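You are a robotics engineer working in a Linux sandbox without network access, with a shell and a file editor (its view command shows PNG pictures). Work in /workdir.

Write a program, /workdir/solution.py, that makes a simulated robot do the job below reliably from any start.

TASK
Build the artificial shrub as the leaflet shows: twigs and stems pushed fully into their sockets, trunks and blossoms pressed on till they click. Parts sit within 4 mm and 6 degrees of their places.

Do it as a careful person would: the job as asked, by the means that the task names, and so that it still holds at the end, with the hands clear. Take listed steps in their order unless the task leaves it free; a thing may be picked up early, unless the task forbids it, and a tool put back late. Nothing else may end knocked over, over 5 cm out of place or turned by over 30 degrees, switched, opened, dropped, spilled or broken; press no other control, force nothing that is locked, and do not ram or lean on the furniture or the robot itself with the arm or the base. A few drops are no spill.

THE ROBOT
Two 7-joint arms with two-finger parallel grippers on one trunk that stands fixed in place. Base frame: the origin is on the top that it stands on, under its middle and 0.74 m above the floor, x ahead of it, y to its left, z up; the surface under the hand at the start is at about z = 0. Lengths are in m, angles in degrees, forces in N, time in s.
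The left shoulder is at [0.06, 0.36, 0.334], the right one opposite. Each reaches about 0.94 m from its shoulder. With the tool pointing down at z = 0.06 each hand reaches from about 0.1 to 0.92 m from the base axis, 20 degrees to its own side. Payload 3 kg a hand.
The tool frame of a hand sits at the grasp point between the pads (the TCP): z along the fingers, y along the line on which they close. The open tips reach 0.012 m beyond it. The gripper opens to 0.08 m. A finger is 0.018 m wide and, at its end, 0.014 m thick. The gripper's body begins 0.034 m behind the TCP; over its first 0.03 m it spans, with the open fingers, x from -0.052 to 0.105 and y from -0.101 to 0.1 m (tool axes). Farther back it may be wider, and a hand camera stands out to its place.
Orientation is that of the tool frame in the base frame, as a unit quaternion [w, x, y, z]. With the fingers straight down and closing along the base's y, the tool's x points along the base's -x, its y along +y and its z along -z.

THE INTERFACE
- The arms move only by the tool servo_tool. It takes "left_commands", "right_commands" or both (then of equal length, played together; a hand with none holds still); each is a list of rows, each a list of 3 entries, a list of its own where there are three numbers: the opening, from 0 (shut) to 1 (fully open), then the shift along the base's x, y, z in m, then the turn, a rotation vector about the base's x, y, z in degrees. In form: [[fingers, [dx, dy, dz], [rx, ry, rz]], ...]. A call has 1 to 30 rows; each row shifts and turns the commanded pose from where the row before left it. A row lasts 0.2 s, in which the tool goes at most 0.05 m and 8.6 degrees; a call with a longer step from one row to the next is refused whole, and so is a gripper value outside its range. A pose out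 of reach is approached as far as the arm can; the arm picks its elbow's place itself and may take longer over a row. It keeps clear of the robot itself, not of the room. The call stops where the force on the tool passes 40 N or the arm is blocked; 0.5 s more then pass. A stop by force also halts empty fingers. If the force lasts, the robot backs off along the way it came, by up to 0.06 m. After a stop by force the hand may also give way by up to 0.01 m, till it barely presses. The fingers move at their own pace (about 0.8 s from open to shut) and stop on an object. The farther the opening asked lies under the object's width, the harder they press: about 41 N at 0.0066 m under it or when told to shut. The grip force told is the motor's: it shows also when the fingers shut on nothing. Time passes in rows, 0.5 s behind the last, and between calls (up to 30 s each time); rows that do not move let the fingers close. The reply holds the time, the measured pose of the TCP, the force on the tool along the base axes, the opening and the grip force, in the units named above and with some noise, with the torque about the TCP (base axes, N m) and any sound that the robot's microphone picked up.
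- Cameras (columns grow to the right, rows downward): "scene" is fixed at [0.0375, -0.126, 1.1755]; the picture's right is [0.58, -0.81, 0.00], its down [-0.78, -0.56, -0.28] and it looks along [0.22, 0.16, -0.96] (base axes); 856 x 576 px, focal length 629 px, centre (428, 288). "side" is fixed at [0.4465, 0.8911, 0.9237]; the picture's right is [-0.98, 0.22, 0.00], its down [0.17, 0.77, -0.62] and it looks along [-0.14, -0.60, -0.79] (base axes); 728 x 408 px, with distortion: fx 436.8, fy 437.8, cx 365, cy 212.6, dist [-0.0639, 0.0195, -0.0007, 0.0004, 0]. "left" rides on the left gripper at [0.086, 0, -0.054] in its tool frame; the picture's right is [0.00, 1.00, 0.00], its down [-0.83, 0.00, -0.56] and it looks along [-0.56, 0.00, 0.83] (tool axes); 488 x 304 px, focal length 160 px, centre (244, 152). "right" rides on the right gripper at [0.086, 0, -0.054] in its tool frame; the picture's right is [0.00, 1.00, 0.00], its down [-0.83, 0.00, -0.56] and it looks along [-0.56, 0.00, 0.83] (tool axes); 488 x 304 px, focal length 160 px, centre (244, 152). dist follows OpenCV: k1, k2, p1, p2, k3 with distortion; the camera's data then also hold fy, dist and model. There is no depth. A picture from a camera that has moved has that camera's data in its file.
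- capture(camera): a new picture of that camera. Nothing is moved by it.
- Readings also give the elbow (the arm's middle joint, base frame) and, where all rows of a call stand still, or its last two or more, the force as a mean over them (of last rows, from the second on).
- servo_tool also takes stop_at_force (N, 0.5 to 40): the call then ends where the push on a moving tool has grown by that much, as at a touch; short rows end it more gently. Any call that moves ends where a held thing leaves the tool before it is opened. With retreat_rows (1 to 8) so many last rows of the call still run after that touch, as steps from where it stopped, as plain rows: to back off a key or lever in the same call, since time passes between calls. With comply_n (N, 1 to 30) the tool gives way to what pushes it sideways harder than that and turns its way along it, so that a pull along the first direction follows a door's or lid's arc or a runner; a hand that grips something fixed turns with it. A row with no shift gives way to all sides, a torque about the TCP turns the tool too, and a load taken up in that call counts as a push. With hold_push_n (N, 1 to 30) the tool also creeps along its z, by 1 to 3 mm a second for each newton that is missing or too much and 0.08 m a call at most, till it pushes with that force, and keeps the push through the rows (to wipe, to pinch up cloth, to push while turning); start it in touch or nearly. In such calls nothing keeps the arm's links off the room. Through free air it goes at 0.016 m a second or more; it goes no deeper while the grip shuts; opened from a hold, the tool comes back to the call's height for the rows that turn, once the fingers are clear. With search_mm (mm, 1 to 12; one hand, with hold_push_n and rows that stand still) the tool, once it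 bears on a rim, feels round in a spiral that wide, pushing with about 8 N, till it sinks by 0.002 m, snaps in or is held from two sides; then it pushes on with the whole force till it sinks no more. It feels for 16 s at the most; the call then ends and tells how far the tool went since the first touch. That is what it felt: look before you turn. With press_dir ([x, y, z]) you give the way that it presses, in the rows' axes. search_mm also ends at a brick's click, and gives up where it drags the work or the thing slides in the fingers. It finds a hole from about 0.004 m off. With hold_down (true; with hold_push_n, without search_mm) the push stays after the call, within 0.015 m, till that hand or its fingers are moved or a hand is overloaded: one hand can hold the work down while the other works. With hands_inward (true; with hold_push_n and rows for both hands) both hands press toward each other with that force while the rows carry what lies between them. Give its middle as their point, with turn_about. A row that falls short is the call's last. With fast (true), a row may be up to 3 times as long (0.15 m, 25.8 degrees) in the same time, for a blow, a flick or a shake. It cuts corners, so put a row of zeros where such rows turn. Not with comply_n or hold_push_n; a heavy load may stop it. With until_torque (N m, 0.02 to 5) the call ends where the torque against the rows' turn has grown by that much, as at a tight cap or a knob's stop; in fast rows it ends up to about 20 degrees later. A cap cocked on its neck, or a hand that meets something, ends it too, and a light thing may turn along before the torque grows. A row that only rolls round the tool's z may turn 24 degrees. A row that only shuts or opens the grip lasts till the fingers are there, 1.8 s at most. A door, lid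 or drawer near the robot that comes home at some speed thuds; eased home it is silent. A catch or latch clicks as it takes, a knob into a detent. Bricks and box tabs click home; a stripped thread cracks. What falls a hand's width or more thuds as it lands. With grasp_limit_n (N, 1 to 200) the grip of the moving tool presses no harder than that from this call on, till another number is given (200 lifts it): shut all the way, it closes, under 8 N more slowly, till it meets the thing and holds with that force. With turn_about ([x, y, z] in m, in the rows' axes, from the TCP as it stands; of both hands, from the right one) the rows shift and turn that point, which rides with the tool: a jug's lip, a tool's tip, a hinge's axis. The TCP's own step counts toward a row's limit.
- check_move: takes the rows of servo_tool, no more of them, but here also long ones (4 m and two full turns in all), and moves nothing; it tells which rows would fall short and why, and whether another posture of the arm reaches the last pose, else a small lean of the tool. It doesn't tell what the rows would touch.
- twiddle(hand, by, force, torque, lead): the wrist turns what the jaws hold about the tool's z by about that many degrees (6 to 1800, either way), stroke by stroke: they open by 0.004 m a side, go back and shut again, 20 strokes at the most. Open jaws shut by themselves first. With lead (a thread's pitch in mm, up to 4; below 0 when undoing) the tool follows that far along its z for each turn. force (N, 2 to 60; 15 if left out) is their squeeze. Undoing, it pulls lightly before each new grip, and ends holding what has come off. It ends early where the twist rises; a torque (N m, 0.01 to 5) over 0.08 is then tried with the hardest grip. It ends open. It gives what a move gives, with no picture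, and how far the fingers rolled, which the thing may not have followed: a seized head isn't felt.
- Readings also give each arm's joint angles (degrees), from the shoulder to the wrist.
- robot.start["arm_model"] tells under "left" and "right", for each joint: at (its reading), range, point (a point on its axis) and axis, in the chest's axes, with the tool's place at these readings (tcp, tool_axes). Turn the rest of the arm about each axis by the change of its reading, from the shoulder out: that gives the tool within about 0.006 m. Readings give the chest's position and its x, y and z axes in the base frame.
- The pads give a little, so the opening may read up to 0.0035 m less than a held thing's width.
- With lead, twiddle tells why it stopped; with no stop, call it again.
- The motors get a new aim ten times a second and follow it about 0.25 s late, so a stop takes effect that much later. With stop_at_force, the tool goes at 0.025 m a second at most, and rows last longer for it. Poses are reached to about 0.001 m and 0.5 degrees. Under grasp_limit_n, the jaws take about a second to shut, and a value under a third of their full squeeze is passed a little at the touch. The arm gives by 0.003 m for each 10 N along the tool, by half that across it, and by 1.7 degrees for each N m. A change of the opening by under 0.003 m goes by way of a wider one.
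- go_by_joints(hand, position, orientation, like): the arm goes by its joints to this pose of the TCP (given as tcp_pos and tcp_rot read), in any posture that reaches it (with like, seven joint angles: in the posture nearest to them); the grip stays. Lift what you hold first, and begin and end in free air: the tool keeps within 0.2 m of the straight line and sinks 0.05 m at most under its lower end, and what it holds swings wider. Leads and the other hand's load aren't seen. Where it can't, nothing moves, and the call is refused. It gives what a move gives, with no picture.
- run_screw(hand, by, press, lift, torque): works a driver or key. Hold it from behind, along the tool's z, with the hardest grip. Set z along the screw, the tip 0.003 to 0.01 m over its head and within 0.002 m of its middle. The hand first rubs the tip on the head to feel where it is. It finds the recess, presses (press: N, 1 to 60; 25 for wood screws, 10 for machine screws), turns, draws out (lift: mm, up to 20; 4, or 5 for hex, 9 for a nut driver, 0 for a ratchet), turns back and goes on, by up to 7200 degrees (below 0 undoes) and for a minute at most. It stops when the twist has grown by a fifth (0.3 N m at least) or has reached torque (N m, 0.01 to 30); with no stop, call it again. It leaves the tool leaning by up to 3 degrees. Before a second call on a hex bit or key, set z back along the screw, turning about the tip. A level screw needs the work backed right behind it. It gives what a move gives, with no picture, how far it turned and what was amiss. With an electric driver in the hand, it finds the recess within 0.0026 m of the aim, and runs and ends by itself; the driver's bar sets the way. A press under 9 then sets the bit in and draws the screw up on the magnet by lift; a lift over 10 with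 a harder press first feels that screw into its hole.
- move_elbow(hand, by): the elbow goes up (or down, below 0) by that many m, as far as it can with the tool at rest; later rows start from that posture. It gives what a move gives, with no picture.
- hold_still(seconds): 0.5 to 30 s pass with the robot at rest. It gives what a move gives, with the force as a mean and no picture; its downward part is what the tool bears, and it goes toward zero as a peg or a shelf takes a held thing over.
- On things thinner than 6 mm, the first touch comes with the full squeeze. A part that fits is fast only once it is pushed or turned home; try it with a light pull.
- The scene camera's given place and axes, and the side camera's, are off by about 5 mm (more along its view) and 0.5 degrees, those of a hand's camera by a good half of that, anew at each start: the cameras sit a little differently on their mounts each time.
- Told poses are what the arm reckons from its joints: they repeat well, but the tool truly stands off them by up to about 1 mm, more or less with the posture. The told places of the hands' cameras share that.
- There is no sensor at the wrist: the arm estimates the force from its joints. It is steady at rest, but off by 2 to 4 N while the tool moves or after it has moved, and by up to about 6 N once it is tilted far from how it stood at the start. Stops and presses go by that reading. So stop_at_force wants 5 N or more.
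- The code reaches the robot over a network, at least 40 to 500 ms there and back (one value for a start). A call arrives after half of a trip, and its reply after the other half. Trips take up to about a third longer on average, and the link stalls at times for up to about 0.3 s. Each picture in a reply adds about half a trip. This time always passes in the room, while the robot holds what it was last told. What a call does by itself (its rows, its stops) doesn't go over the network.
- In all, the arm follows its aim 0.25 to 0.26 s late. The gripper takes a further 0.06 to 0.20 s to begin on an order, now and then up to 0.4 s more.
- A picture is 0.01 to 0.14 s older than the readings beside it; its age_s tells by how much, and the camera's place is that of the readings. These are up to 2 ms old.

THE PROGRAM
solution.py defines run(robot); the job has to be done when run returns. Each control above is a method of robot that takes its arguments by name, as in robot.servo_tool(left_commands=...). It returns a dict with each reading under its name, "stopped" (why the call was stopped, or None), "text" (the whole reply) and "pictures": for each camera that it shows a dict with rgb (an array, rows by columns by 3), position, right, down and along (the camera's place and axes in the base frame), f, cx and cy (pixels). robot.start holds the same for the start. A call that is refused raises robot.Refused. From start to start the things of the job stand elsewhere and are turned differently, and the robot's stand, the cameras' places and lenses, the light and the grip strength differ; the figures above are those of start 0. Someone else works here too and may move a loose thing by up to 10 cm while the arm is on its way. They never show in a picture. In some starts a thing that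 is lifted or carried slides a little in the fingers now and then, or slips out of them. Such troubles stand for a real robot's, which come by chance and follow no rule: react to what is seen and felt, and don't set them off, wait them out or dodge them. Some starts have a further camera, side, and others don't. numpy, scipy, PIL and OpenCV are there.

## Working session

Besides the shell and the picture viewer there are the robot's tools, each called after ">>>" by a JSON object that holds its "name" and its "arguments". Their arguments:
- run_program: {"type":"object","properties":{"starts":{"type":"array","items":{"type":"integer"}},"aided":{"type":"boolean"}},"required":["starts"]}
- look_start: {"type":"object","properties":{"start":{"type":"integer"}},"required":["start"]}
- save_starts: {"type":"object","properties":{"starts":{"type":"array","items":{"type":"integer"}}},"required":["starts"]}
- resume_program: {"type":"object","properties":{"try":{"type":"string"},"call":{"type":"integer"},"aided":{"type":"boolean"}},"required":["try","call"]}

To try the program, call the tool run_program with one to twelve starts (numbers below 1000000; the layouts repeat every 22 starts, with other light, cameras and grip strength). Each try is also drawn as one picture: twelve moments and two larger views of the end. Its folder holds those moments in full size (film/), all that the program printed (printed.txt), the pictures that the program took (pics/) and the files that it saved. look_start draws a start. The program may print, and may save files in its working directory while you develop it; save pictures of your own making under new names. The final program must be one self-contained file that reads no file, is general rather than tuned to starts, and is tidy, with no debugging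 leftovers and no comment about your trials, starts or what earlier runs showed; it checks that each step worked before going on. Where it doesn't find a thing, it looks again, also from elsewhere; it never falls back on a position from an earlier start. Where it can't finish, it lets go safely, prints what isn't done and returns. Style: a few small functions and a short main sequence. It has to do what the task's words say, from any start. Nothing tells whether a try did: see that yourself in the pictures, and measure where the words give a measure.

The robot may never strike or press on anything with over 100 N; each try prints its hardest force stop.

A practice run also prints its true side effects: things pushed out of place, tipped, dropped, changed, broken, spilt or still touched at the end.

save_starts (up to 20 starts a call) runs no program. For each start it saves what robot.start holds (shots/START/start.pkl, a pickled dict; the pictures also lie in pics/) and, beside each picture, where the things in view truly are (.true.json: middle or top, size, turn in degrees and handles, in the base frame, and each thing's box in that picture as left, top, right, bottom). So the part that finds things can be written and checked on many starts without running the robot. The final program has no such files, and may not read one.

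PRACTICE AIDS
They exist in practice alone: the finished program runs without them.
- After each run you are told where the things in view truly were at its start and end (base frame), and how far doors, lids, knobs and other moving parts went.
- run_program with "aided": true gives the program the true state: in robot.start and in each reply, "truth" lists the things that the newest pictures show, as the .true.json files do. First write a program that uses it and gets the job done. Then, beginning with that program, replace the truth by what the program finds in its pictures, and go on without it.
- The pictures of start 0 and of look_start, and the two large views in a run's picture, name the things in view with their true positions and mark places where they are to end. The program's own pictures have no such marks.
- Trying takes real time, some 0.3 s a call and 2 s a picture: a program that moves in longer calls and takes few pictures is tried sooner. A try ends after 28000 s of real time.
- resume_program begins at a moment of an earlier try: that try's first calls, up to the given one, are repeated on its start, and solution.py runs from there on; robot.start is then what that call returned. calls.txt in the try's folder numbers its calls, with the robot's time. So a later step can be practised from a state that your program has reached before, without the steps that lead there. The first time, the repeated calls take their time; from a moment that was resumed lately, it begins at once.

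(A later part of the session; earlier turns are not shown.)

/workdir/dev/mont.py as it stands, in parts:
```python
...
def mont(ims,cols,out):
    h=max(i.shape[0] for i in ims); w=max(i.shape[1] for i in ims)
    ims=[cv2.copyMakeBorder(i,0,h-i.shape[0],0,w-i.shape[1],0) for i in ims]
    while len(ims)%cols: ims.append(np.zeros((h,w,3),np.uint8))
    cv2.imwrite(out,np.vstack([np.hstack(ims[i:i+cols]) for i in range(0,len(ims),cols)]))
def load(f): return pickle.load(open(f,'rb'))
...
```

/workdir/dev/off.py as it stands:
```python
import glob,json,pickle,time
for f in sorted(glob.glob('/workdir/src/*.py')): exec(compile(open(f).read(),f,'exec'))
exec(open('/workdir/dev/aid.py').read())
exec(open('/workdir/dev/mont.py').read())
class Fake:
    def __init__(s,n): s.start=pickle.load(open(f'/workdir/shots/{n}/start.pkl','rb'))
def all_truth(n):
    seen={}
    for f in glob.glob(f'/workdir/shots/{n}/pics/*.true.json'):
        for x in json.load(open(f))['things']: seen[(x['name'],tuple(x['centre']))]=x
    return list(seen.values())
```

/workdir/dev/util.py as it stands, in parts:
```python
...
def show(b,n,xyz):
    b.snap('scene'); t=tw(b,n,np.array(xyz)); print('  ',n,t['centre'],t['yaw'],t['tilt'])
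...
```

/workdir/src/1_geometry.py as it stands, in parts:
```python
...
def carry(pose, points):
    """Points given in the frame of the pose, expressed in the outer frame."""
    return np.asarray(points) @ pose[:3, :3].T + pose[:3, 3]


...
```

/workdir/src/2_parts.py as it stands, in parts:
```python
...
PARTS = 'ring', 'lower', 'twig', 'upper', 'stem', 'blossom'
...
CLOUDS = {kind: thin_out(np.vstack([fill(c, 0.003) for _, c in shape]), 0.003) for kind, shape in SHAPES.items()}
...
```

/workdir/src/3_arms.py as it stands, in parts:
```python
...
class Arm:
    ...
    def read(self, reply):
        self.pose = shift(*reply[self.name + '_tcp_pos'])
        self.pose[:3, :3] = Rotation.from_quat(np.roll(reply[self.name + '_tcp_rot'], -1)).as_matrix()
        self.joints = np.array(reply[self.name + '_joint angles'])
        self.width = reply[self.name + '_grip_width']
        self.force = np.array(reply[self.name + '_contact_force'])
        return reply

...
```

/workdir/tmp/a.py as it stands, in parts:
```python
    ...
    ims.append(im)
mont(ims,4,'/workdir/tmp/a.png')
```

```bash
cd /workdir; cat tmp/simA.txt tmp/simB.txt | cut -c1-250; grep -v -e 'settle' runs/030_start0/printed.txt | head -120 | cut -c1-220
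```

```text
5 ok 156s hops 106 path 51 riL0 loR15 twL-15 twL15 twR15 twL-15 upL15 stR15 stL0 stL0 blR0 blL-15 (r91) blL15
6 ok 241s hops 134 path 60 riR-15 loR-15 (r65) blL0 >aside blL0 >aside blL15 >aside twL30 twR15 twR-15 twR0 upR-15 stL15 stR-15 stR15 blL-15 blR0 blL0
Setback: no lower can be got at.
Setback: no lower can be got at.
Setback: no lower can be got at.
7 FAIL 43s hops 11 path 4 riR0
8 ok 187s hops 103 path 51 riR-15 loL-45 stL0 >aside twR15 twL-15 twL-15 twL15 upR0 (r69) (r178) stL-15 stL0 stL0 blL-15 blR-30 (r207) (r148) blR-45
9 ok 158s hops 108 path 50 riL0 loR15 (r274) twR-15 twR15 twL-15 twL0 upR-15 stL-15 stL15 stR-45 blR-15 blR-15 blR-30 (r87)
10 ok 207s hops 112 path 48 riL15 loR0 twL-15 twL15 twR15 twR15 upR15 stR0 stL0 stL30 blR-15 blL15 blR-15 (r397) (r196)
Setback: no blossom can be got at.
Setback: no blossom can be got at.
Setback: no blossom can be got at.
15 FAIL 240s hops 90 path 42 riR-15 loL0 stL0 >aside blL-15 >aside twR-15 twL15 twR0 twR0 upR-15 stR-15 stL0 stR-30 blR-15 blR-30
16 ok 260s hops 105 path 48 riL0 loR0 blL0 >aside twR-15 twR15 twL-15 twR0 (r70) upR0 stR-15 stL0 stR-30 blL0 blL30 (r123) blR-45
17 ok 139s hops 97 path 44 riL-15 loR0 twL-15 twR15 twL0 twL0 upL-15 stL-15 (r65) stL0 stL-15 blL-15 blL15 blR-45
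18 ok 229s hops 116 path 54 riL15 loR15 twL-15 twL15 twR15 twL-15 upL-45 stL-15 stL15 stR15 (r71) blR0 blL15 blR-45 (r138)
Setback: no blossom can be got at.
Setback: no blossom can be got at.
Setback: no blossom can be got at.
19 FAIL 203s hops 111 path 49 riL15 loR15 (r177) twL-15 twL-15 twR15 (r72) twL-30 upL0 stR0 stL0 stL0 blR-15 blL0
Setback: no lower can be got at.
Setback: no lower can be got at.
Setback: no lower can be got at.
20 FAIL 26s hops 13 path 6 riR-15 upR0 >aside
21 ok 133s hops 137 path 63 riL0 (r91) loR-15 blL-15 >aside twL-15 twL15 twR15 twL-15 upR-15 (r69) stR15 stL0 stR-15 blR15 (r240) (r281) blL0 blL15 (r116)
  34 calibrated 0.61
  84 off right [-36.  -4.  14. 111.   0.  91. -69.] [-25.  -3.   4. 111.  -0.  91. -69.]
  98 calibrated 0.79
  98 slot 93.40922907862634
  98 slot 93.03722342088844
  98 CHECKPOINT 1 call 59
  98 things 18 missing []
 103 PICK ring [ 0.166 -0.014  0.001] right tilt 0 cost 0.7 [0. 0. 1.]
 114        loose ring err [0.9 0.3 0.6] tilt 0/0 | 
 116        loose ring err [0.8 0.3 0.2] tilt 0/0 | 
 117   width 0.0551
 119   in hand [-0.1 -0.3 -0.7 -1.3  1.4  1.4]
 119        held ring err [ 0.4 -0.   1.1] tilt 2/0 | 
 128   in hand [-1.5 -0.1 -0.2  0.5  1.3  0.2]
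 128        held ring err [ 0.4 -0.2  0.8] tilt 2/0 | 
 128   shrub 0.57
 128   measured 0.59 [ 0.4  0.8 43.5] tilt 0.2 grip [-0.4 -0.1 -0.1  0.3 -0.3  0.2]
 128        measured ring err [ 0.8 -1.   0.3] tilt 0/0 | planter err [ 0.6 -0.3  0. ] tilt 0/0
 130   measured 0.62 [-0.3  0.3 25.4] tilt 0.3 grip [-0.5 -0.1 -0.1  0.3 -0.   0.7]
 130        measured ring err [ 0.5 -0.7  0.2] tilt 0/1 | planter err [ 0.7 -0.5  0. ] tilt 0/0
 131   measured 0.61 [ 0.1  0.7 17.5] tilt 0.4 grip [-0.7 -0.1 -0.1  0.2  0.1  0.8]
 131        measured ring err [ 1.1 -0.2  0.3] tilt 0/1 | planter err [ 0.8 -0.4  0. ] tilt 0/0
 133     push 4.0 F 0.2 lag 0.3
 133     push 2.0 F 0.0 lag 0.4
 134     push 2.0 F 0.2 lag 0.4
 135     push 5.5 F -0.5 lag -0.1
 135     push 1.5 F -0.6 lag 0.3
 136     push 1.5 F -0.7 lag -0.1
 136     push 1.5 F 1.2 lag 1.0
 139     push 1.5 F 5.2 lag 2.3
 139   ended at -0.7 F 6.9 False
 141   seated 0.40 [ 0.3  0.3  0.2 -2.8  2.7  0.8]
 141        seated ring err [0.7 0.6 0.9] tilt 4/0 | 
 141 CHECKPOINT 2 call 92
 150 PICK lower [0.18  0.462 0.   ] left tilt -45 cost 2.1 [ 0. -0.  1.]
 161        loose lower err [0.8 0.  0.2] tilt 0/0 | 
 163        loose lower err [0.9 0.1 0.7] tilt 0/0 | 
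 163   width 0.0176
Setback: the lower is not in the fingers as it was.
 167 ASIDE lower [[-0.0, 0.0, 1.0], [0.56, 0.19, 0.0]] 12
 185     push 1.5 F 0.8 lag 0.0
 185     push 1.5 F 1.3 lag -0.2
 186     push 1.5 F 5.2 lag 1.0
Setback: the lower is not where it was.
 211 off right [-46.   2.   4. 120.  35.  76.  81.] [-62.   2.  21. 120.  35.  76.  81.]
 223 CHECKPOINT 3 call 156
 234 PICK lower [0.559 0.191 0.001] right tilt 0 cost -0.6 [ 0. -0.  1.]
 240        loose lower err [ 0.4 -0.3  1.3] tilt 0/0 | 
 242        loose lower err [ 0.6 -0.4  0.7] tilt 0/0 | 
 243   width 0.0205
 245   in hand [-0.2 -0.2  0.4 -0.6  0.1  0.1]
 245        held lower err [ 0.5 -0.6  0.7] tilt 1/1 | 
 253   in hand [-0.2 -0.2  0.3 -0.5  0.3  0. ]
 253        held lower err [ 0.2 -0.3  0.9] tilt 1/1 | 
 253   shrub 0.55
 253   measured 0.61 [ 0.2 -0.6 51.4] tilt 0.3 grip [ 0.  -0.1  0.1 -0.3  0.2 -0. ]
 253        measured lower err [ 0.  -0.4  0.9] tilt 0/1 | planter err [ 0.4 -0.3  0. ] tilt 0/0
 255   measured 0.62 [ 0.4 -0.5 33.8] tilt 0.5 grip [-0.  -0.2  0.2 -0.5  0.2 -0. ]
 255        measured lower err [-0.1 -0.3  0.2] tilt 0/0 | planter err [ 0.3 -0.2  0. ] tilt 0/0
 256   measured 0.63 [-0.3 -1.  25.5] tilt 0.2 grip [-0.1 -0.2  0.2 -0.5  0.2  0. ]
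 256        measured lower err [ 0.3 -0.5  0.9] tilt 0/0 | planter err [ 0.4 -0.3  0. ] tilt 0/0
 258     push 4.0 F 2.2 lag -0.1
 259     push 2.0 F 0.5 lag -0.5
 260     push 2.0 F 0.3 lag -0.3
 262     push 14.0 F -0.0 lag -0.1
 263     push 1.5 F -0.5 lag -0.3
 264     push 1.5 F 3.1 lag 0.9
 265       reply servo_tool heard: snap
 265     push 1.5 F 3.7 lag 1.5
 265   ended at -0.0 F 4.5 True
 266   seated 0.68 [ 0.  -0.1 -0.1 -0.2 -0.   0.2]
 266        seated lower err [ 0.4 -0.3  0.3] tilt 0/0 | 
 267 CHECKPOINT 4 call 184
 278 PICK twig [0.175 0.223 0.001] left tilt -45 cost 1.9 [-0.   0.9  0.5]
 284 off right [-11.  -1.  11. 118.  -4.  63.  36.] [ -2.  -1.   2. 118.  -4.  63.  36.]
 290        loose twig err [ 0.7 -0.5  1. ] tilt 0/0 | 
 292        loose twig err [ 0.6 -0.6  1.2] tilt 0/0 | 
 292       reply servo_tool stops so far: 1, the hardest at 40 N | stopped in row 1 (left hand): the force on the tool passed its limit at 40 N (the readings are from after the stop); the commanded pose is now the measur
Setback: the left arm was stopped: stopped in row 1 (left hand): the force on the tool passed its limit at 40 N (the readings are from after the stop); the commanded pose is now the measured one.
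 304       reply go_by_joints heard: pop | stops so far: 1, the hardest at 40 N
 363 CHECKPOINT 5 call 241
 382 PICK twig [0.521 0.303 0.001] right tilt 15 cost 1.0 [-0.8 -0.   0.6]
 399 off right [ 57.  -1. -24.  93.  22.  77.  63.] [ 48.  -1. -15.  93.  23.  77.  62.]
 403        loose twig err [ 0.9 -0.6  0.7] tilt 0/0 | 
 406        loose twig err [ 0.9 -0.5  0.8] tilt 0/0 | 
 407   width 0.0353
 410   in hand [-2.1 -0.   0.9 -3.   1.  -9. ]
 410        held twig err [ 0.7 -0.5  0.6] tilt 1/1 | 
 416   route 66
 433   in hand [-0.3  0.3  0.1 -0.6  1.3 -1.8]
 433        held twig err [-0.1  0.2  0.3] tilt 52/52 | 
 433   shrub 0.05
Setback: the planter is not where it was.
 435 ASIDE twig [[0.0, 0.0, 1.0], [0.52, 0.27, 0.0]] 12
 447     push 1.5 F -0.1 lag -0.4
 447     push 1.5 F 0.2 lag 0.2
 448     push 1.5 F 2.5 lag 1.3
 451        loose twig err [ 0.8 -2.1  0.6] tilt 1/0 | 
 495 off right [ 30.  -0. -43. 122.  31.  80.  69.] [ 18.  -0. -31. 122.  31.  80.  69.]
 496 off right [ 30.  -0. -43. 122.  31.  80.  69.] [ 18.  -0. -31. 122.  31.  80.  69.]
 497 off right [ 30.  -0. -43. 122.  31.  80.  69.] [ 18.  -0. -31. 122.  31.  80.  69.]
 498 off right [ 30.  -0. -43. 122.  31.  80.  69.] [ 18.  -0. -31. 122.  31.  80.  69.]
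 499 off right [ 30.  -0. -43. 122.  31.  80.  69.] [ 18.  -0. -31. 122.  31.  80.  69.]
 500 off right [ 30.  -0. -43. 122.  31.  80.  69.] [ 18.  -0. -31. 122.  31.  80.  69.]
 500 off right [ 30.  -0. -43. 122.  31.  80.  69.] [ 18.  -0. -31. 122.  31.  80.  69.]
 501 off right [ 30.  -0. -43. 122.  31.  80.  69.] [ 18.  -0. -31. 122.  31.  80.  69.]
 501   look: the right arm did not get to its place
 519 CHECKPOINT 6 call 322
 533 PICK twig [0.509 0.479 0.001] left tilt -15 cost 0.5 [-0.1  0.9  0.5]
 551       reply servo_tool heard: thud, thud, thud, thud | stops so far: 1, the hardest at 40 N
 552       reply go_by_joints heard: thud | stops so far: 1, the hardest at 40 N
 553        loose twig err [ 1.1 -0.3  0.7] tilt 0/0 | 
 555        loose twig err [ 1.1 -0.4  0.7] tilt 0/0 | 
 555   width 0.0238
 557   in hand [ 0.5 -0.3 -0.4 -0.1 -0.3  0. ]
 557        held twig err [0.2 0.1 1.4] tilt 0/0 | 
 563   in hand [ 0.4 -0.3 -0.5 -0.2 -0.2 -0. ]
 563        held twig err [-1.   0.7  0.9] tilt 62/62 | 
 563   shrub 0.07
Setback: the planter is not where it was.
```

View /workdir/runs/030_start0/film.png

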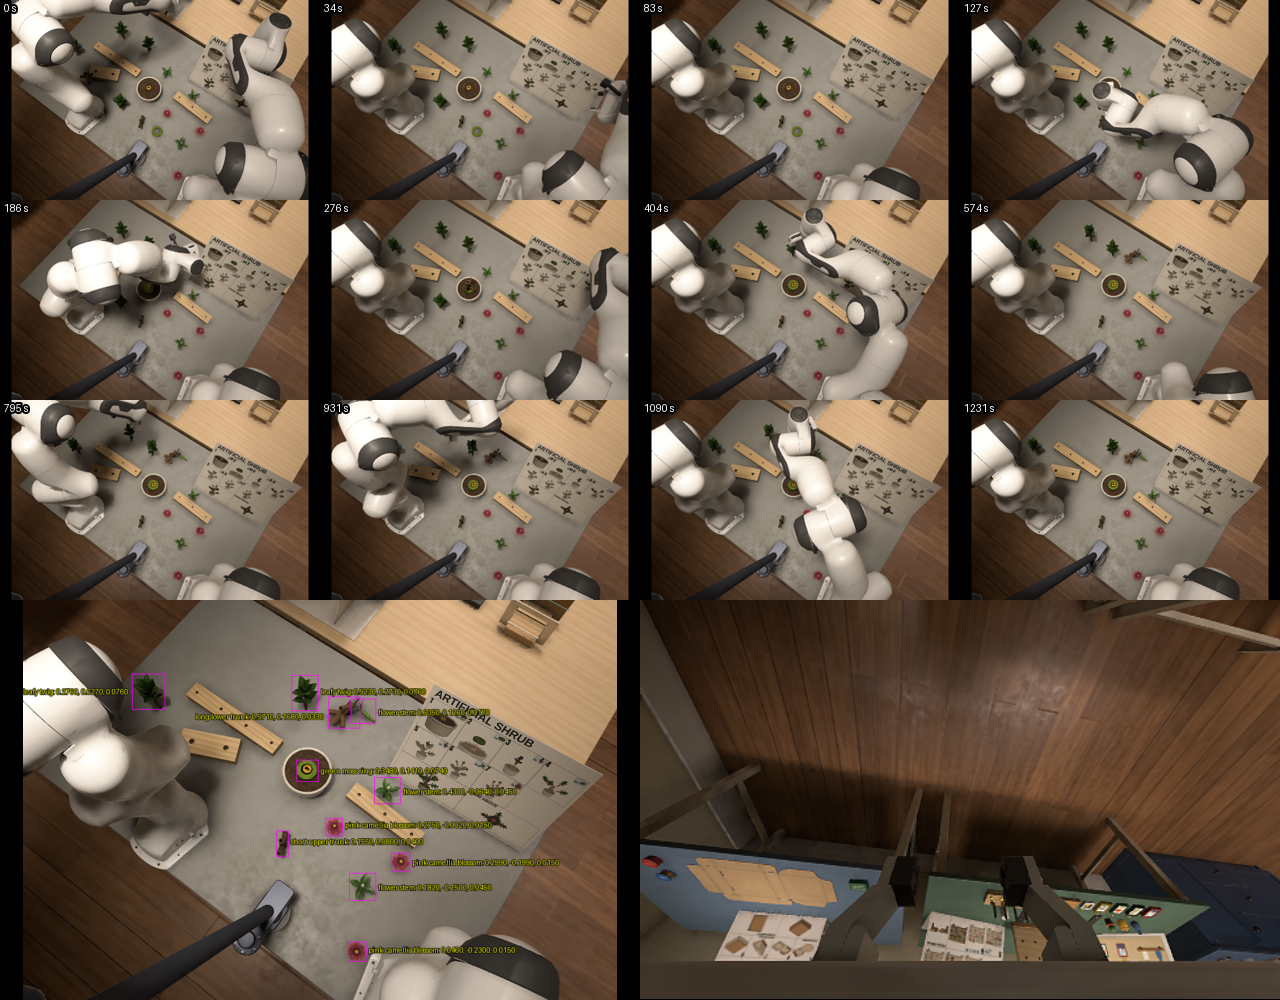

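```bash
cd /workdir; sed -n '/PICK lower \[0.18/,/ASIDE/p' runs/030_start0/printed.txt | cut -c1-200; ls runs/030_start0 | head -70 | tr '\n' ' '; ls runs/030_start0/pics | head -100 | tr '\n' ' '; sed -n '95,104p;190,200p' runs/030_start0/calls.txt | cut -c1-250; cat dev/mont.py
```

```text
 150 PICK lower [0.18  0.462 0.   ] left tilt -45 cost 2.1 [ 0. -0.  1.]
 161     settle lower [0.72]
 161        loose lower err [0.8 0.  0.2] tilt 0/0 | 
 163     settle lower [0.67]
 163        loose lower err [0.9 0.1 0.7] tilt 0/0 | 
 163   width 0.0176
 166     settle lower [0.06]
Setback: the lower is not in the fingers as it was.
 167 ASIDE lower [[-0.0, 0.0, 1.0], [0.56, 0.19, 0.0]] 12
calls.txt ck01.pkl ck02.pkl ck03.pkl ck04.pkl ck05.pkl ck06.pkl ck07.pkl ck08.pkl ck09.pkl ck10.pkl ck11.pkl ck12.pkl ck13.pkl film film.png pics printed.txt solution.py v023_ring.jpg v024_ring.jpg v025_ring.jpg v026_ring.jpg v027_ring.jpg v028_ring.jpg v029_ring.jpg v030_lower.jpg v031_lower.jpg v050_lower.jpg v051_lower.jpg v052_lower.jpg v053_lower.jpg v054_lower.jpg v055_lower.jpg v056_lower.jpg v057_twig.jpg v058_twig.jpg v075_twig.jpg v076_twig.jpg v077_twig.jpg v078_twig.jpg v079_twig.jpg v096_twig.jpg v097_twig.jpg v098_twig.jpg v099_twig.jpg v100_twig.jpg v117_twig.jpg v118_twig.jpg v119_twig.jpg v120_twig.jpg v121_twig.jpg v138_twig.jpg v139_twig.jpg v140_twig.jpg v141_twig.jpg v142_twig.jpg v159_twig.jpg v160_twig.jpg v161_twig.jpg v162_twig.jpg v163_twig.jpg v180_twig.jpg v181_twig.jpg v182_twig.jpg v183_twig.jpg v184_twig.jpg v201_twig.jpg v202_twig.jpg v203_twig.jpg 000_left.json 000_left.png 000_right.json 000_right.png 000_scene.json 000_scene.png 000_side.json 000_side.png 008_left.json 008_left.png 011_left.json 011_left.png 013_left.json 013_left.png 015_left.json 015_left.png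 018_left.json 018_left.png 020_left.json 020_left.png 022_left.json 022_left.png 025_left.json 025_left.png 028_right.json 028_right.png 031_right.json 031_right.png 033_right.json 033_right.png 036_right.json 036_right.png 038_right.json 038_right.png 042_right.json 042_right.png 044_right.json 044_right.png 048_right.json 048_right.png 051_right.json 051_right.png 053_right.json 053_right.png 058_right.json 058_right.png 066_left.json 066_left.png 069_left.json 069_left.png 073_left.json 073_left.png 082_right.json 082_right.png 086_right.json 086_right.png 090_right.json 090_right.png 094_right.json 094_right.png 096_right.json 096_right.png 098_right.json 098_right.png 112_right.json 112_right.png 122_left.json 122_left.png 125_left.json 125_left.png 129_left.json 129_left.png 141_left.json 141_left.png 148_left.json 148_left.png 150_left.json 150_left.png 153_left.json 153_left.png 155_left.json 155_left.png 157_left.json 157_left.png 159_left.json 159_left.png 161_left.json 161_left.png 165_left.json 165_left.png 168_right.json 168_right.png 170_right.json 170_right.png 172_right.json 172_right.png 175_right.json 175_right.png 177_right.json 177_right.png 95 153.7 s go_by_joints
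96 154.9 s servo_tool
97 158.4 s go_by_joints
98 160.6 s go_by_joints
99 162.3 s go_by_joints
100 162.3 s capture
101 163.2 s servo_tool
102 164.5 s servo_tool
103 164.6 s capture
104 165.7 s servo_tool
190 285.7 s go_by_joints
191 285.8 s capture
192 286.6 s servo_tool
193 288.0 s servo_tool
194 288.1 s capture
195 289.1 s servo_tool
196 290.2 s go_by_joints
197 291.1 s go_by_joints
198 292.0 s go_by_joints
199 292.9 s go_by_joints
200 293.7 s go_by_joints
import sys,pickle,cv2,numpy as np
def mont(ims,cols,out):
    h=max(i.shape[0] for i in ims); w=max(i.shape[1] for i in ims)
    ims=[cv2.copyMakeBorder(i,0,h-i.shape[0],0,w-i.shape[1],0) for i in ims]
    while len(ims)%cols: ims.append(np.zeros((h,w,3),np.uint8))
    cv2.imwrite(out,np.vstack([np.hstack(ims[i:i+cols]) for i in range(0,len(ims),cols)]))
def load(f): return pickle.load(open(f,'rb'))
def bgr(p,s=1,flip=False,crop=None,gamma=1):
    im=np.ascontiguousarray(p['rgb'][:,:,::-1])
    if crop: im=im[crop[1]:crop[3],crop[0]:crop[2]]
    if flip: im=im[::-1,::-1]
    if gamma!=1: im=(255*(im/255.)**gamma).astype(np.uint8)
    return cv2.resize(im,None,fx=s,fy=s,interpolation=cv2.INTER_CUBIC)
def proj(p,X):
    d=np.asarray(X,float)-p['position']; z=d@p['along']
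    return np.stack([p['cx']+p['f']*(d@p['right'])/z,p['cy']+p['f']*(d@p['down'])/z],-1)
def rectify(p,o,u,v,ur,vr,ppm=5,gamma=0.55,grid=10):
    U,V=np.meshgrid(np.arange(ur[0],ur[1],1/ppm),np.arange(vr[1],vr[0],-1/ppm))
    X=np.asarray(o)+U[...,None]*np.asarray(u)/1000+V[...,None]*np.asarray(v)/1000
    m=(proj(p,X)-0.5).astype(np.float32)
    im=cv2.remap(bgr(p,gamma=gamma),m[...,0],m[...,1],cv2.INTER_CUBIC)
    ov=im.copy()
    for a in range(int(np.ceil(ur[0]/grid))*grid,ur[1],grid):
        x=int((a-ur[0])*ppm); cv2.line(ov,(x,0),(x,9999),(255,255,0),1); cv2.putText(im,str(a),(x+1,12),0,0.4,(0,255,255),1)
    for a in range(int(np.ceil(vr[0]/grid))*grid,vr[1],grid):
        y=int((vr[1]-a)*ppm); cv2.line(ov,(0,y),(9999,y),(255,255,0),1); cv2.putText(im,str(a),(1,y-2),0,0.4,(0,255,255),1)
    return cv2.addWeighted(im,0.75,ov,0.25,0)
def hz(a): return np.array([np.cos(np.radians(a)),np.sin(np.radians(a)),0])
```

```bash
cd /workdir; cat > dev/show.py <<'P'
# python3 dev/show.py RUN out cols scale name1 name2 ...  (names: pics/NNN prefix numbers or v-files)
import sys,glob,cv2,numpy as np
exec(open('/workdir/dev/mont.py').read())
run,out,cols,s=sys.argv[1],sys.argv[2],int(sys.argv[3]),float(sys.argv[4]); ims=[]
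for n in sys.argv[5:]:
    for f in sorted(glob.glob(f'/workdir/runs/{run}/{n}*.jpg') if n[0]=='v' else glob.glob(f'/workdir/runs/{run}/pics/{n}*.png')):
        im=cv2.imread(f)
        if n[0]!='v': im=(255*(im/255.)**.6).astype(np.uint8)
        im=cv2.resize(im,None,fx=s,fy=s,interpolation=cv2.INTER_CUBIC); cv2.putText(im,f.split('/')[-1][:-4],(2,12),0,.45,(255,255,255),1); ims.append(im)
mont(ims,cols,out)
P
ls runs/030_start0/pics | sed -n '100,140p' | tr '\n' ' '; python3 - <<'P'
import os,glob
fs=sorted(glob.glob('/workdir/runs/030_start0/pics/*.png'),key=lambda f:int(os.path.basename(f).split('_')[0]))
print([ (i-3,os.path.basename(f)) for i,f in enumerate(fs)][30:64])
P
```

```text
177_right.png 179_right.json 179_right.png 181_right.json 181_right.png 183_right.json 183_right.png 187_right.json 187_right.png 190_right.json 190_right.png 194_right.json 194_right.png 198_right.json 198_right.png 200_right.json 200_right.png 202_right.json 202_right.png 213_right.json 213_right.png 221_left.json 221_left.png 224_left.json 224_left.png 241_left.json 241_left.png 243_left.json 243_left.png 246_left.json 246_left.png 248_left.json 248_left.png 250_left.json 250_left.png 252_left.json 252_left.png 254_left.json 254_left.png 256_left.json 256_left.png [(27, '096_right.png'), (28, '098_right.png'), (29, '112_right.png'), (30, '122_left.png'), (31, '125_left.png'), (32, '129_left.png'), (33, '141_left.png'), (34, '148_left.png'), (35, '150_left.png'), (36, '153_left.png'), (37, '155_left.png'), (38, '157_left.png'), (39, '159_left.png'), (40, '161_left.png'), (41, '165_left.png'), (42, '168_right.png'), (43, '170_right.png'), (44, '172_right.png'), (45, '175_right.png'), (46, '177_right.png'), (47, '179_right.png'), (48, '181_right.png'), (49, '183_right.png'), (50, '187_right.png'),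 (51, '190_right.png'), (52, '194_right.png'), (53, '198_right.png'), (54, '200_right.png'), (55, '202_right.png'), (56, '213_right.png'), (57, '221_left.png'), (58, '224_left.png'), (59, '241_left.png'), (60, '243_left.png')]
```

```bash
cd /workdir; python3 dev/show.py 030_start0 tmp/a.jpg 3 1.0 122 125 129 221 224 241
```

```text
(no output)
```

View /workdir/tmp/a.jpg

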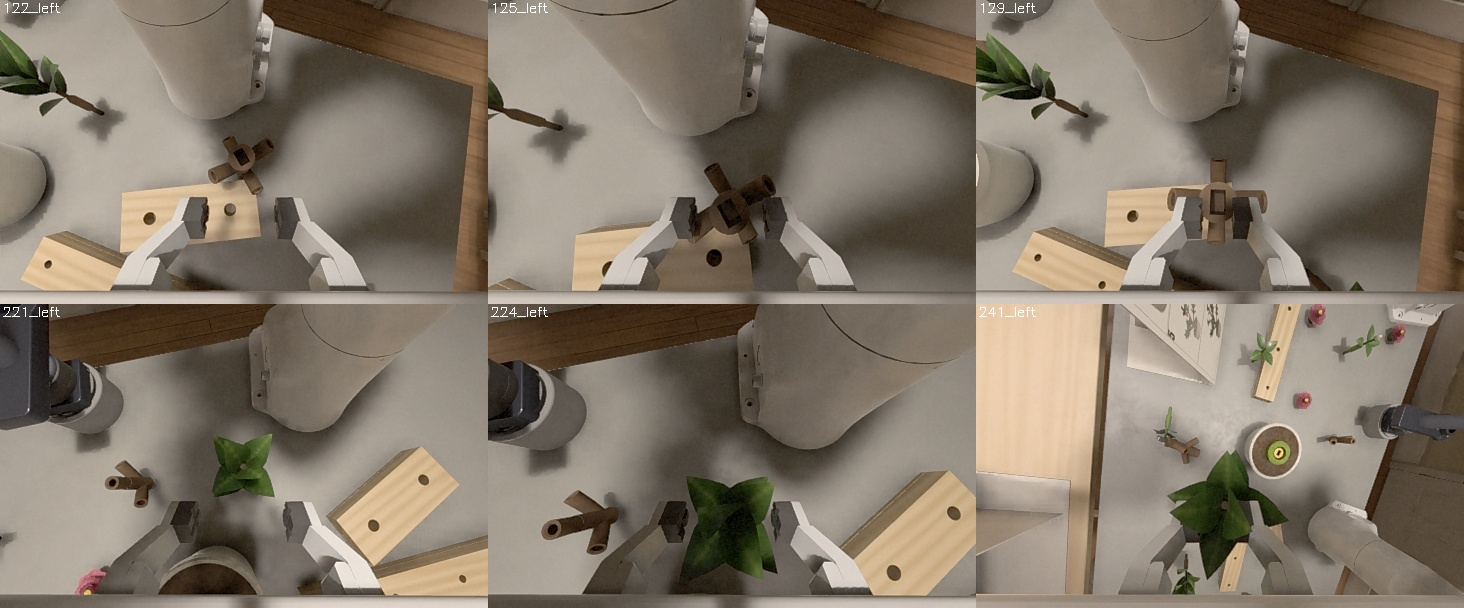

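```bash
cd /workdir
for r in runs/030_start[123]; do grep -A6 -e PICK $r/printed.txt | grep -e PICK -e width -e 'in hand' | awk '/PICK/{printf "\n%s %s tilt %s ",$3,$(NF-8),$0~/tilt/?gensub(/.*tilt ([-0-9]+).*/,"\\1",1):""} /width/{printf "w %s ",$3}' ; grep -e Setback -e off -e refused -e miss -e ASIDE $r/printed.txt | cut -c1-150; done; python3 - <<'P'
exec(open('/workdir/dev/off.py').read())
L=load('/workdir/dev/layouts.pkl')
for n in (7,20,6): print(n,[(k,p[:3,3].round(3),p[:3,2].round(2),p[:3,0].round(2)) for k,p in L[n] if p[2,2]<.98])
for n in (11,15,19): print(n,[(k,p[:2,3].round(3)) for k,p in L[n] if k=='blossom'])
print(all_truth(0)[1])
P
```

```text
ring 0.001] tilt -15 w 0.0551 
lower 0.001] tilt 15 w 0.0205 
twig ] tilt -15 w 0.0241 
twig ] tilt 15 w 0.0238 
twig left tilt 15 
twig left tilt -15 w 0.0212 
twig left tilt 15 w 0.0238 
twig 0.001] tilt -30 w 0.031 
twig 0.001] tilt 0 w 0.0238 
upper ] tilt 15 w 0.0144 
stem 0.001] tilt -15 w 0.0094 
stem left tilt 0 w 0.0094 
stem 0.001] tilt 15 w 0.0094 
blossom ] tilt -15 w 0.0439 
blossom left tilt 15 w 0.0443 
blossom 0.001] tilt 15 w 0.0439  124 things 18 missing []
 136 off right [-18.   2.  -3. 143.   8.  46.  10.] [-27.   2.   6. 143.   8.  46.  10.]
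 336 refused it found no way there; nothing moved [33.1 59.2 49.4 40.2 -8.6 40.1 22.9] [-25.  50. 126. 128. -59.  80. -88.]
 348     miss [-1.2  0.2 -0.5] [ 0.   0.1 -0.3]
 354 off right [-25.  50. 126. 128. -59.  80. -88.] [-35.  40. 130. 129. -50.  72. -93.]
Setback: the twig is not where it was.
 417 off right [-103.    0.   63.  122.   35.   76.   81.] [-95.   0.  54. 122.  35.  76.  81.]
 418 off right [-103.    0.   63.  122.   35.   76.   81.] [-95.   0.  54. 122.  35.  76.  81.]
 418 off right [-103.    0.   63.  122.   35.   76.   81.] [-95.   0.  54. 122.  35.  76.  81.]
 419 off right [-103.    0.   63.  122.   35.   76.   81.] [-95.   0.  54. 122.  35.  76.  81.]
 419 off right [-103.    0.   63.  122.   35.   76.   81.] [-95.   0.  54. 122.  35.  76.  81.]
 420 off right [-103.    0.   63.  122.   35.   76.   81.] [-95.   0.  54. 122.  35.  76.  81.]
 420 off right [-103.    0.   63.  122.   35.   76.   81.] [-95.   0.  54. 122.  35.  76.  81.]
 421 off right [-103.    0.   63.  122.   35.   76.   81.] [-95.   0.  54. 122.  35.  76.  81.]
Setback: the fingers did not close on the twig.
Setback: the twig is not in the fingers as it was.
 548 ASIDE twig [[-0.0, 0.0, 1.0], [0.52, 0.22, 0.0]] 12
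 673 refused it found no way there; nothing moved [-45.   13.  106.3 126.4 -23.1  67.   74.5] [-41.  -8.  90.  94.  10.  35.  73.]
 685 off right [-41.  -8.  90.  94.  10.  35.  73.] [-26.   2.  81.  93.  -9.  35.  85.]

ring ] tilt -15 w 0.0546 
lower ] tilt 15 w 0.0208 
lower 0.003] tilt 0 w 0.0208 
stem 0.146 tilt 15 w 0.0099 
twig right tilt -15 w 0.0251 
twig 0.003] tilt -15 w 0.026 
twig 0.013] tilt 0 w 0.0248 
twig ] tilt 15 w 0.0226 
upper 0.001] tilt -15 
stem right tilt -15 
stem -0.002] tilt 0 w 0.0099 
stem -0.002] tilt -45 w 0.0099 
blossom right tilt -15 w 0.0443 
blossom -0.003] tilt 0 w 0.0443 
blossom -0.003] tilt -15 w 0.0443   21 off right [-72.  -2.  19. 124.  21.  98.  25.] [-59.  -1.   6. 124.  21.  98.  25.]
  21 off right [-72.  -2.  19. 124.  21.  98.  25.] [-59.  -1.   6. 124.  21.  98.  25.]
  22 off right [-72.  -2.  19. 124.  21.  98.  25.] [-59.  -1.   6. 124.  21.  98.  25.]
  22 off right [-72.  -2.  19. 124.  21.  98.  25.] [-59.  -1.   6. 124.  21.  98.  25.]
  23 off right [-72.  -2.  19. 124.  21.  98.  25.] [-59.  -1.   6. 124.  21.  98.  25.]
  23 off right [-72.  -2.  19. 124.  21.  98.  25.] [-59.  -1.   6. 124.  21.  98.  25.]
  24 off right [-72.  -2.  19. 124.  21.  98.  25.] [-59.  -1.   6. 124.  21.  98.  25.]
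  25 off right [-72.  -2.  19. 124.  21.  98.  25.] [-59.  -1.   6. 124.  21.  98.  25.]
  28 off right [-72.   2.  22.  95.   7.  66.  70.] [-55.   2.   4.  94.   8.  66.  70.]
  30 off right [-95.   3.  76. 118.  26.  78.  73.] [-87.   2.  68. 118.  27.  78.  72.]
  94 off right [  4.  -4. -11. 160.  -6.  46.  28.] [ -5.  -4.  -2. 160.  -5.  46.  27.]
 120 things 18 missing []
Setback: the lower does not go home.
 250 ASIDE lower [[0.0, -0.0, 1.0], [0.56, 0.012, 0.0]] 12
 388 ASIDE stem [[-0.0, 0.0, 1.0], [0.56, 0.01, 0.0]] 12
 486 off left [ 116.    1.  -28.  135.  -59.   48. -187.] [ 108.    1.  -20.  135.  -59.   48. -187.]
 596 off right [-27.  -4.  -1. 115.   9.  88.  -8.] [-16.  -4. -12. 115.   9.  87.  -8.]
 673 refused it found no way there; nothing moved [-22.6   7.3   1.9  82.   15.6  69.6   0.7] [26. 32.  7. 52. 31. 56.  1.]
 674     miss [0.7 0.9 0.4] [-0.2 -0.1 -0.1]
 678     miss [-0.7 -0.9 -0.8] [0.  0.2 0.2]
 680 off right [26. 32.  7. 52. 31. 56.  1.] [16. 33. 25. 53. 18. 54.  5.]
 882 off right [-66. -52.  59.  98.  26.  91. -16.] [-59. -43.  60.  99.  16.  88. -10.]

ring 0.001] tilt -15 w 0.0542 
lower ] tilt 15 w 0.026 
twig right tilt 15 w 0.0238 
twig ] tilt -15 w 0.0238 
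twig ] tilt 15 w 0.024 
twig ] tilt 0 w 0.0235 
upper ] tilt 30 w 0.015 
stem ] tilt 15 w 0.0095 
stem 0.001] tilt 0 w 0.0095 
stem left tilt 15 w 0.0095 
blossom ] tilt -15 w 0.044 
blossom 0.001] tilt -15 w 0.0442 
blossom right tilt -15 w 0.044   21 off right [-71.  -1.  17. 124.  21.  98.  25.] [-59.  -2.   6. 124.  21.  98.  25.]
  21 off right [-71.  -1.  17. 124.  21.  98.  25.] [-59.  -2.   6. 124.  21.  98.  25.]
  22 off right [-71.  -1.  17. 124.  21.  98.  25.] [-59.  -2.   6. 124.  21.  98.  25.]
  23 off right [-71.  -1.  17. 124.  21.  98.  25.] [-59.  -2.   6. 124.  21.  98.  25.]
  23 off right [-71.  -1.  17. 124.  21.  98.  25.] [-59.  -2.   6. 124.  21.  98.  25.]
  24 off right [-71.  -1.  17. 124.  21.  98.  25.] [-59.  -2.   6. 124.  21.  98.  25.]
  24 off right [-71.  -1.  17. 124.  21.  98.  25.] [-59.  -2.   6. 124.  21.  98.  25.]
  25 off right [-71.  -1.  17. 124.  21.  98.  25.] [-59.  -2.   6. 124.  21.  98.  25.]
  29 off right [-72.   2.  22.  95.   7.  65.  70.] [-55.   2.   4.  95.   8.  66.  70.]
 123 things 18 missing []
Setback: the twig is not seen in its seat.
 388 refused it found no way there; nothing moved [ -9.4 -14.9  51.1 113.5 -12.2  80.7  37.1] [ -4.  26. 103. 133. -66.  93.  91.]
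 398     miss [-14.8  -5.6   4.3] [2.8 0.9 2.4]
 398 off left [ -4.  26. 103. 133. -66.  93.  91.] [ 76.  -4.  14. 135. -48.  74.  78.]
Setback: the twig is not seen in its seat.
 451 off left [-22.  -2. -19. 124.  35.  76.  81.] [-44.  -2.   2. 124.  35.  76.  80.]
 459 off right [-117.   -5.   76.  123.   39.   79.   77.] [-109.   -4.   68.  123.   38.   77.   78.]
 460 off right [-117.   -5.   76.  123.   39.   79.   77.] [-109.   -4.   68.  123.   38.   77.   78.]
 460 off right [-117.   -5.   76.  123.   39.   79.   77.] [-109.   -4.   68.  123.   38.   77.   78.]
 461 off right [-117.   -5.   76.  123.   39.   79.   77.] [-109.   -4.   68.  123.   38.   77.   78.]
 461 off right [-117.   -5.   76.  123.   39.   79.   77.] [-109.   -4.   68.  123.   38.   77.   78.]
 461 off right [-117.   -5.   76.  123.   39.   79.   77.] [-109.   -4.   68.  123.   38.   77.   78.]
 462 off right [-117.   -5.   76.  123.   39.   79.   77.] [-109.   -4.   68.  123.   38.   77.   78.]
 462 off right [-117.   -5.   76.  123.   39.   79.   77.] [-109.   -4.   68.  123.   38.   77.   78.]
 568 off right [-45.  -2.   6. 105.   6.  92.  33.] [-37.  -3.  -3. 105.   6.  92.  33.]
7 [('lower', array([0.162, 0.501, 0.054]), array([-0.9 , -0.19, -0.39]), array([-0.43,  0.36,  0.83]))]
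20 [('stem', array([ 0.363, -0.475,  0.003]), array([0.66, 0.37, 0.66]), array([-0.74,  0.45,  0.49])), ('lower', array([0.154, 0.162, 0.006]), array([-0.82,  0.48,  0.31]), array([-0.33, -0.84,  0.43]))]
6 [('stem', array([ 0.414, -0.496,  0.003]), array([-0.82, -0.48,  0.32]), array([ 0.56, -0.53,  0.64]))]
11 [('blossom', array([ 0.038, -0.091])), ('blossom', array([ 0.209, -0.09 ])), ('blossom', array([0.179, 0.001]))]
15 [('blossom', array([ 0.18 , -0.476])), ('blossom', array([ 0.206, -0.162])), ('blossom', array([ 0.184, -0.271]))]
19 [('blossom', array([0.12 , 0.046])), ('blossom', array([ 0.228, -0.197])), ('blossom', array([ 0.443, -0.343]))]
{'name': 'leafy twig', 'centre': [0.276, 0.627, 0.076], 'size': [0.075, 0.077, 0.152], 'yaw': 117.0, 'tilt': 0, 'foot_top_z': [0.0, 0.152]}
```

```bash
cd /workdir; python3 - <<'P'
exec(open('/workdir/dev/off.py').read())
L=load('/workdir/dev/layouts.pkl')
col={'twig':(0,140,0),'stem':(0,220,120),'blossom':(200,0,255),'ring':(0,200,200),'lower':(0,0,200),'upper':(255,0,0),'planter':(90,90,90)}
ims=[]
for n in range(22):
    im=np.full((260,480,3),255,np.uint8); f=lambda p:(int(240-p[1]*300),int(230-p[0]*300))
    for c,r in(((.06,.36),.075),((.06,-.36),.075),((-.03,0),.055)): cv2.circle(im,f(c),int(r*300),(0,0,0),1)
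    for k,p in sorted(L[n],key=lambda t:t[0] in PARTS):
        for q in carry(p,CLOUDS[k][::3]): cv2.circle(im,f(q),0,col.get(k,(180,200,220)),-1)
    cv2.putText(im,str(n),(5,20),0,.7,(0,0,0),2); ims.append(im)
mont(ims,4,'tmp/a.png')
P
```

```text
(no output)
```

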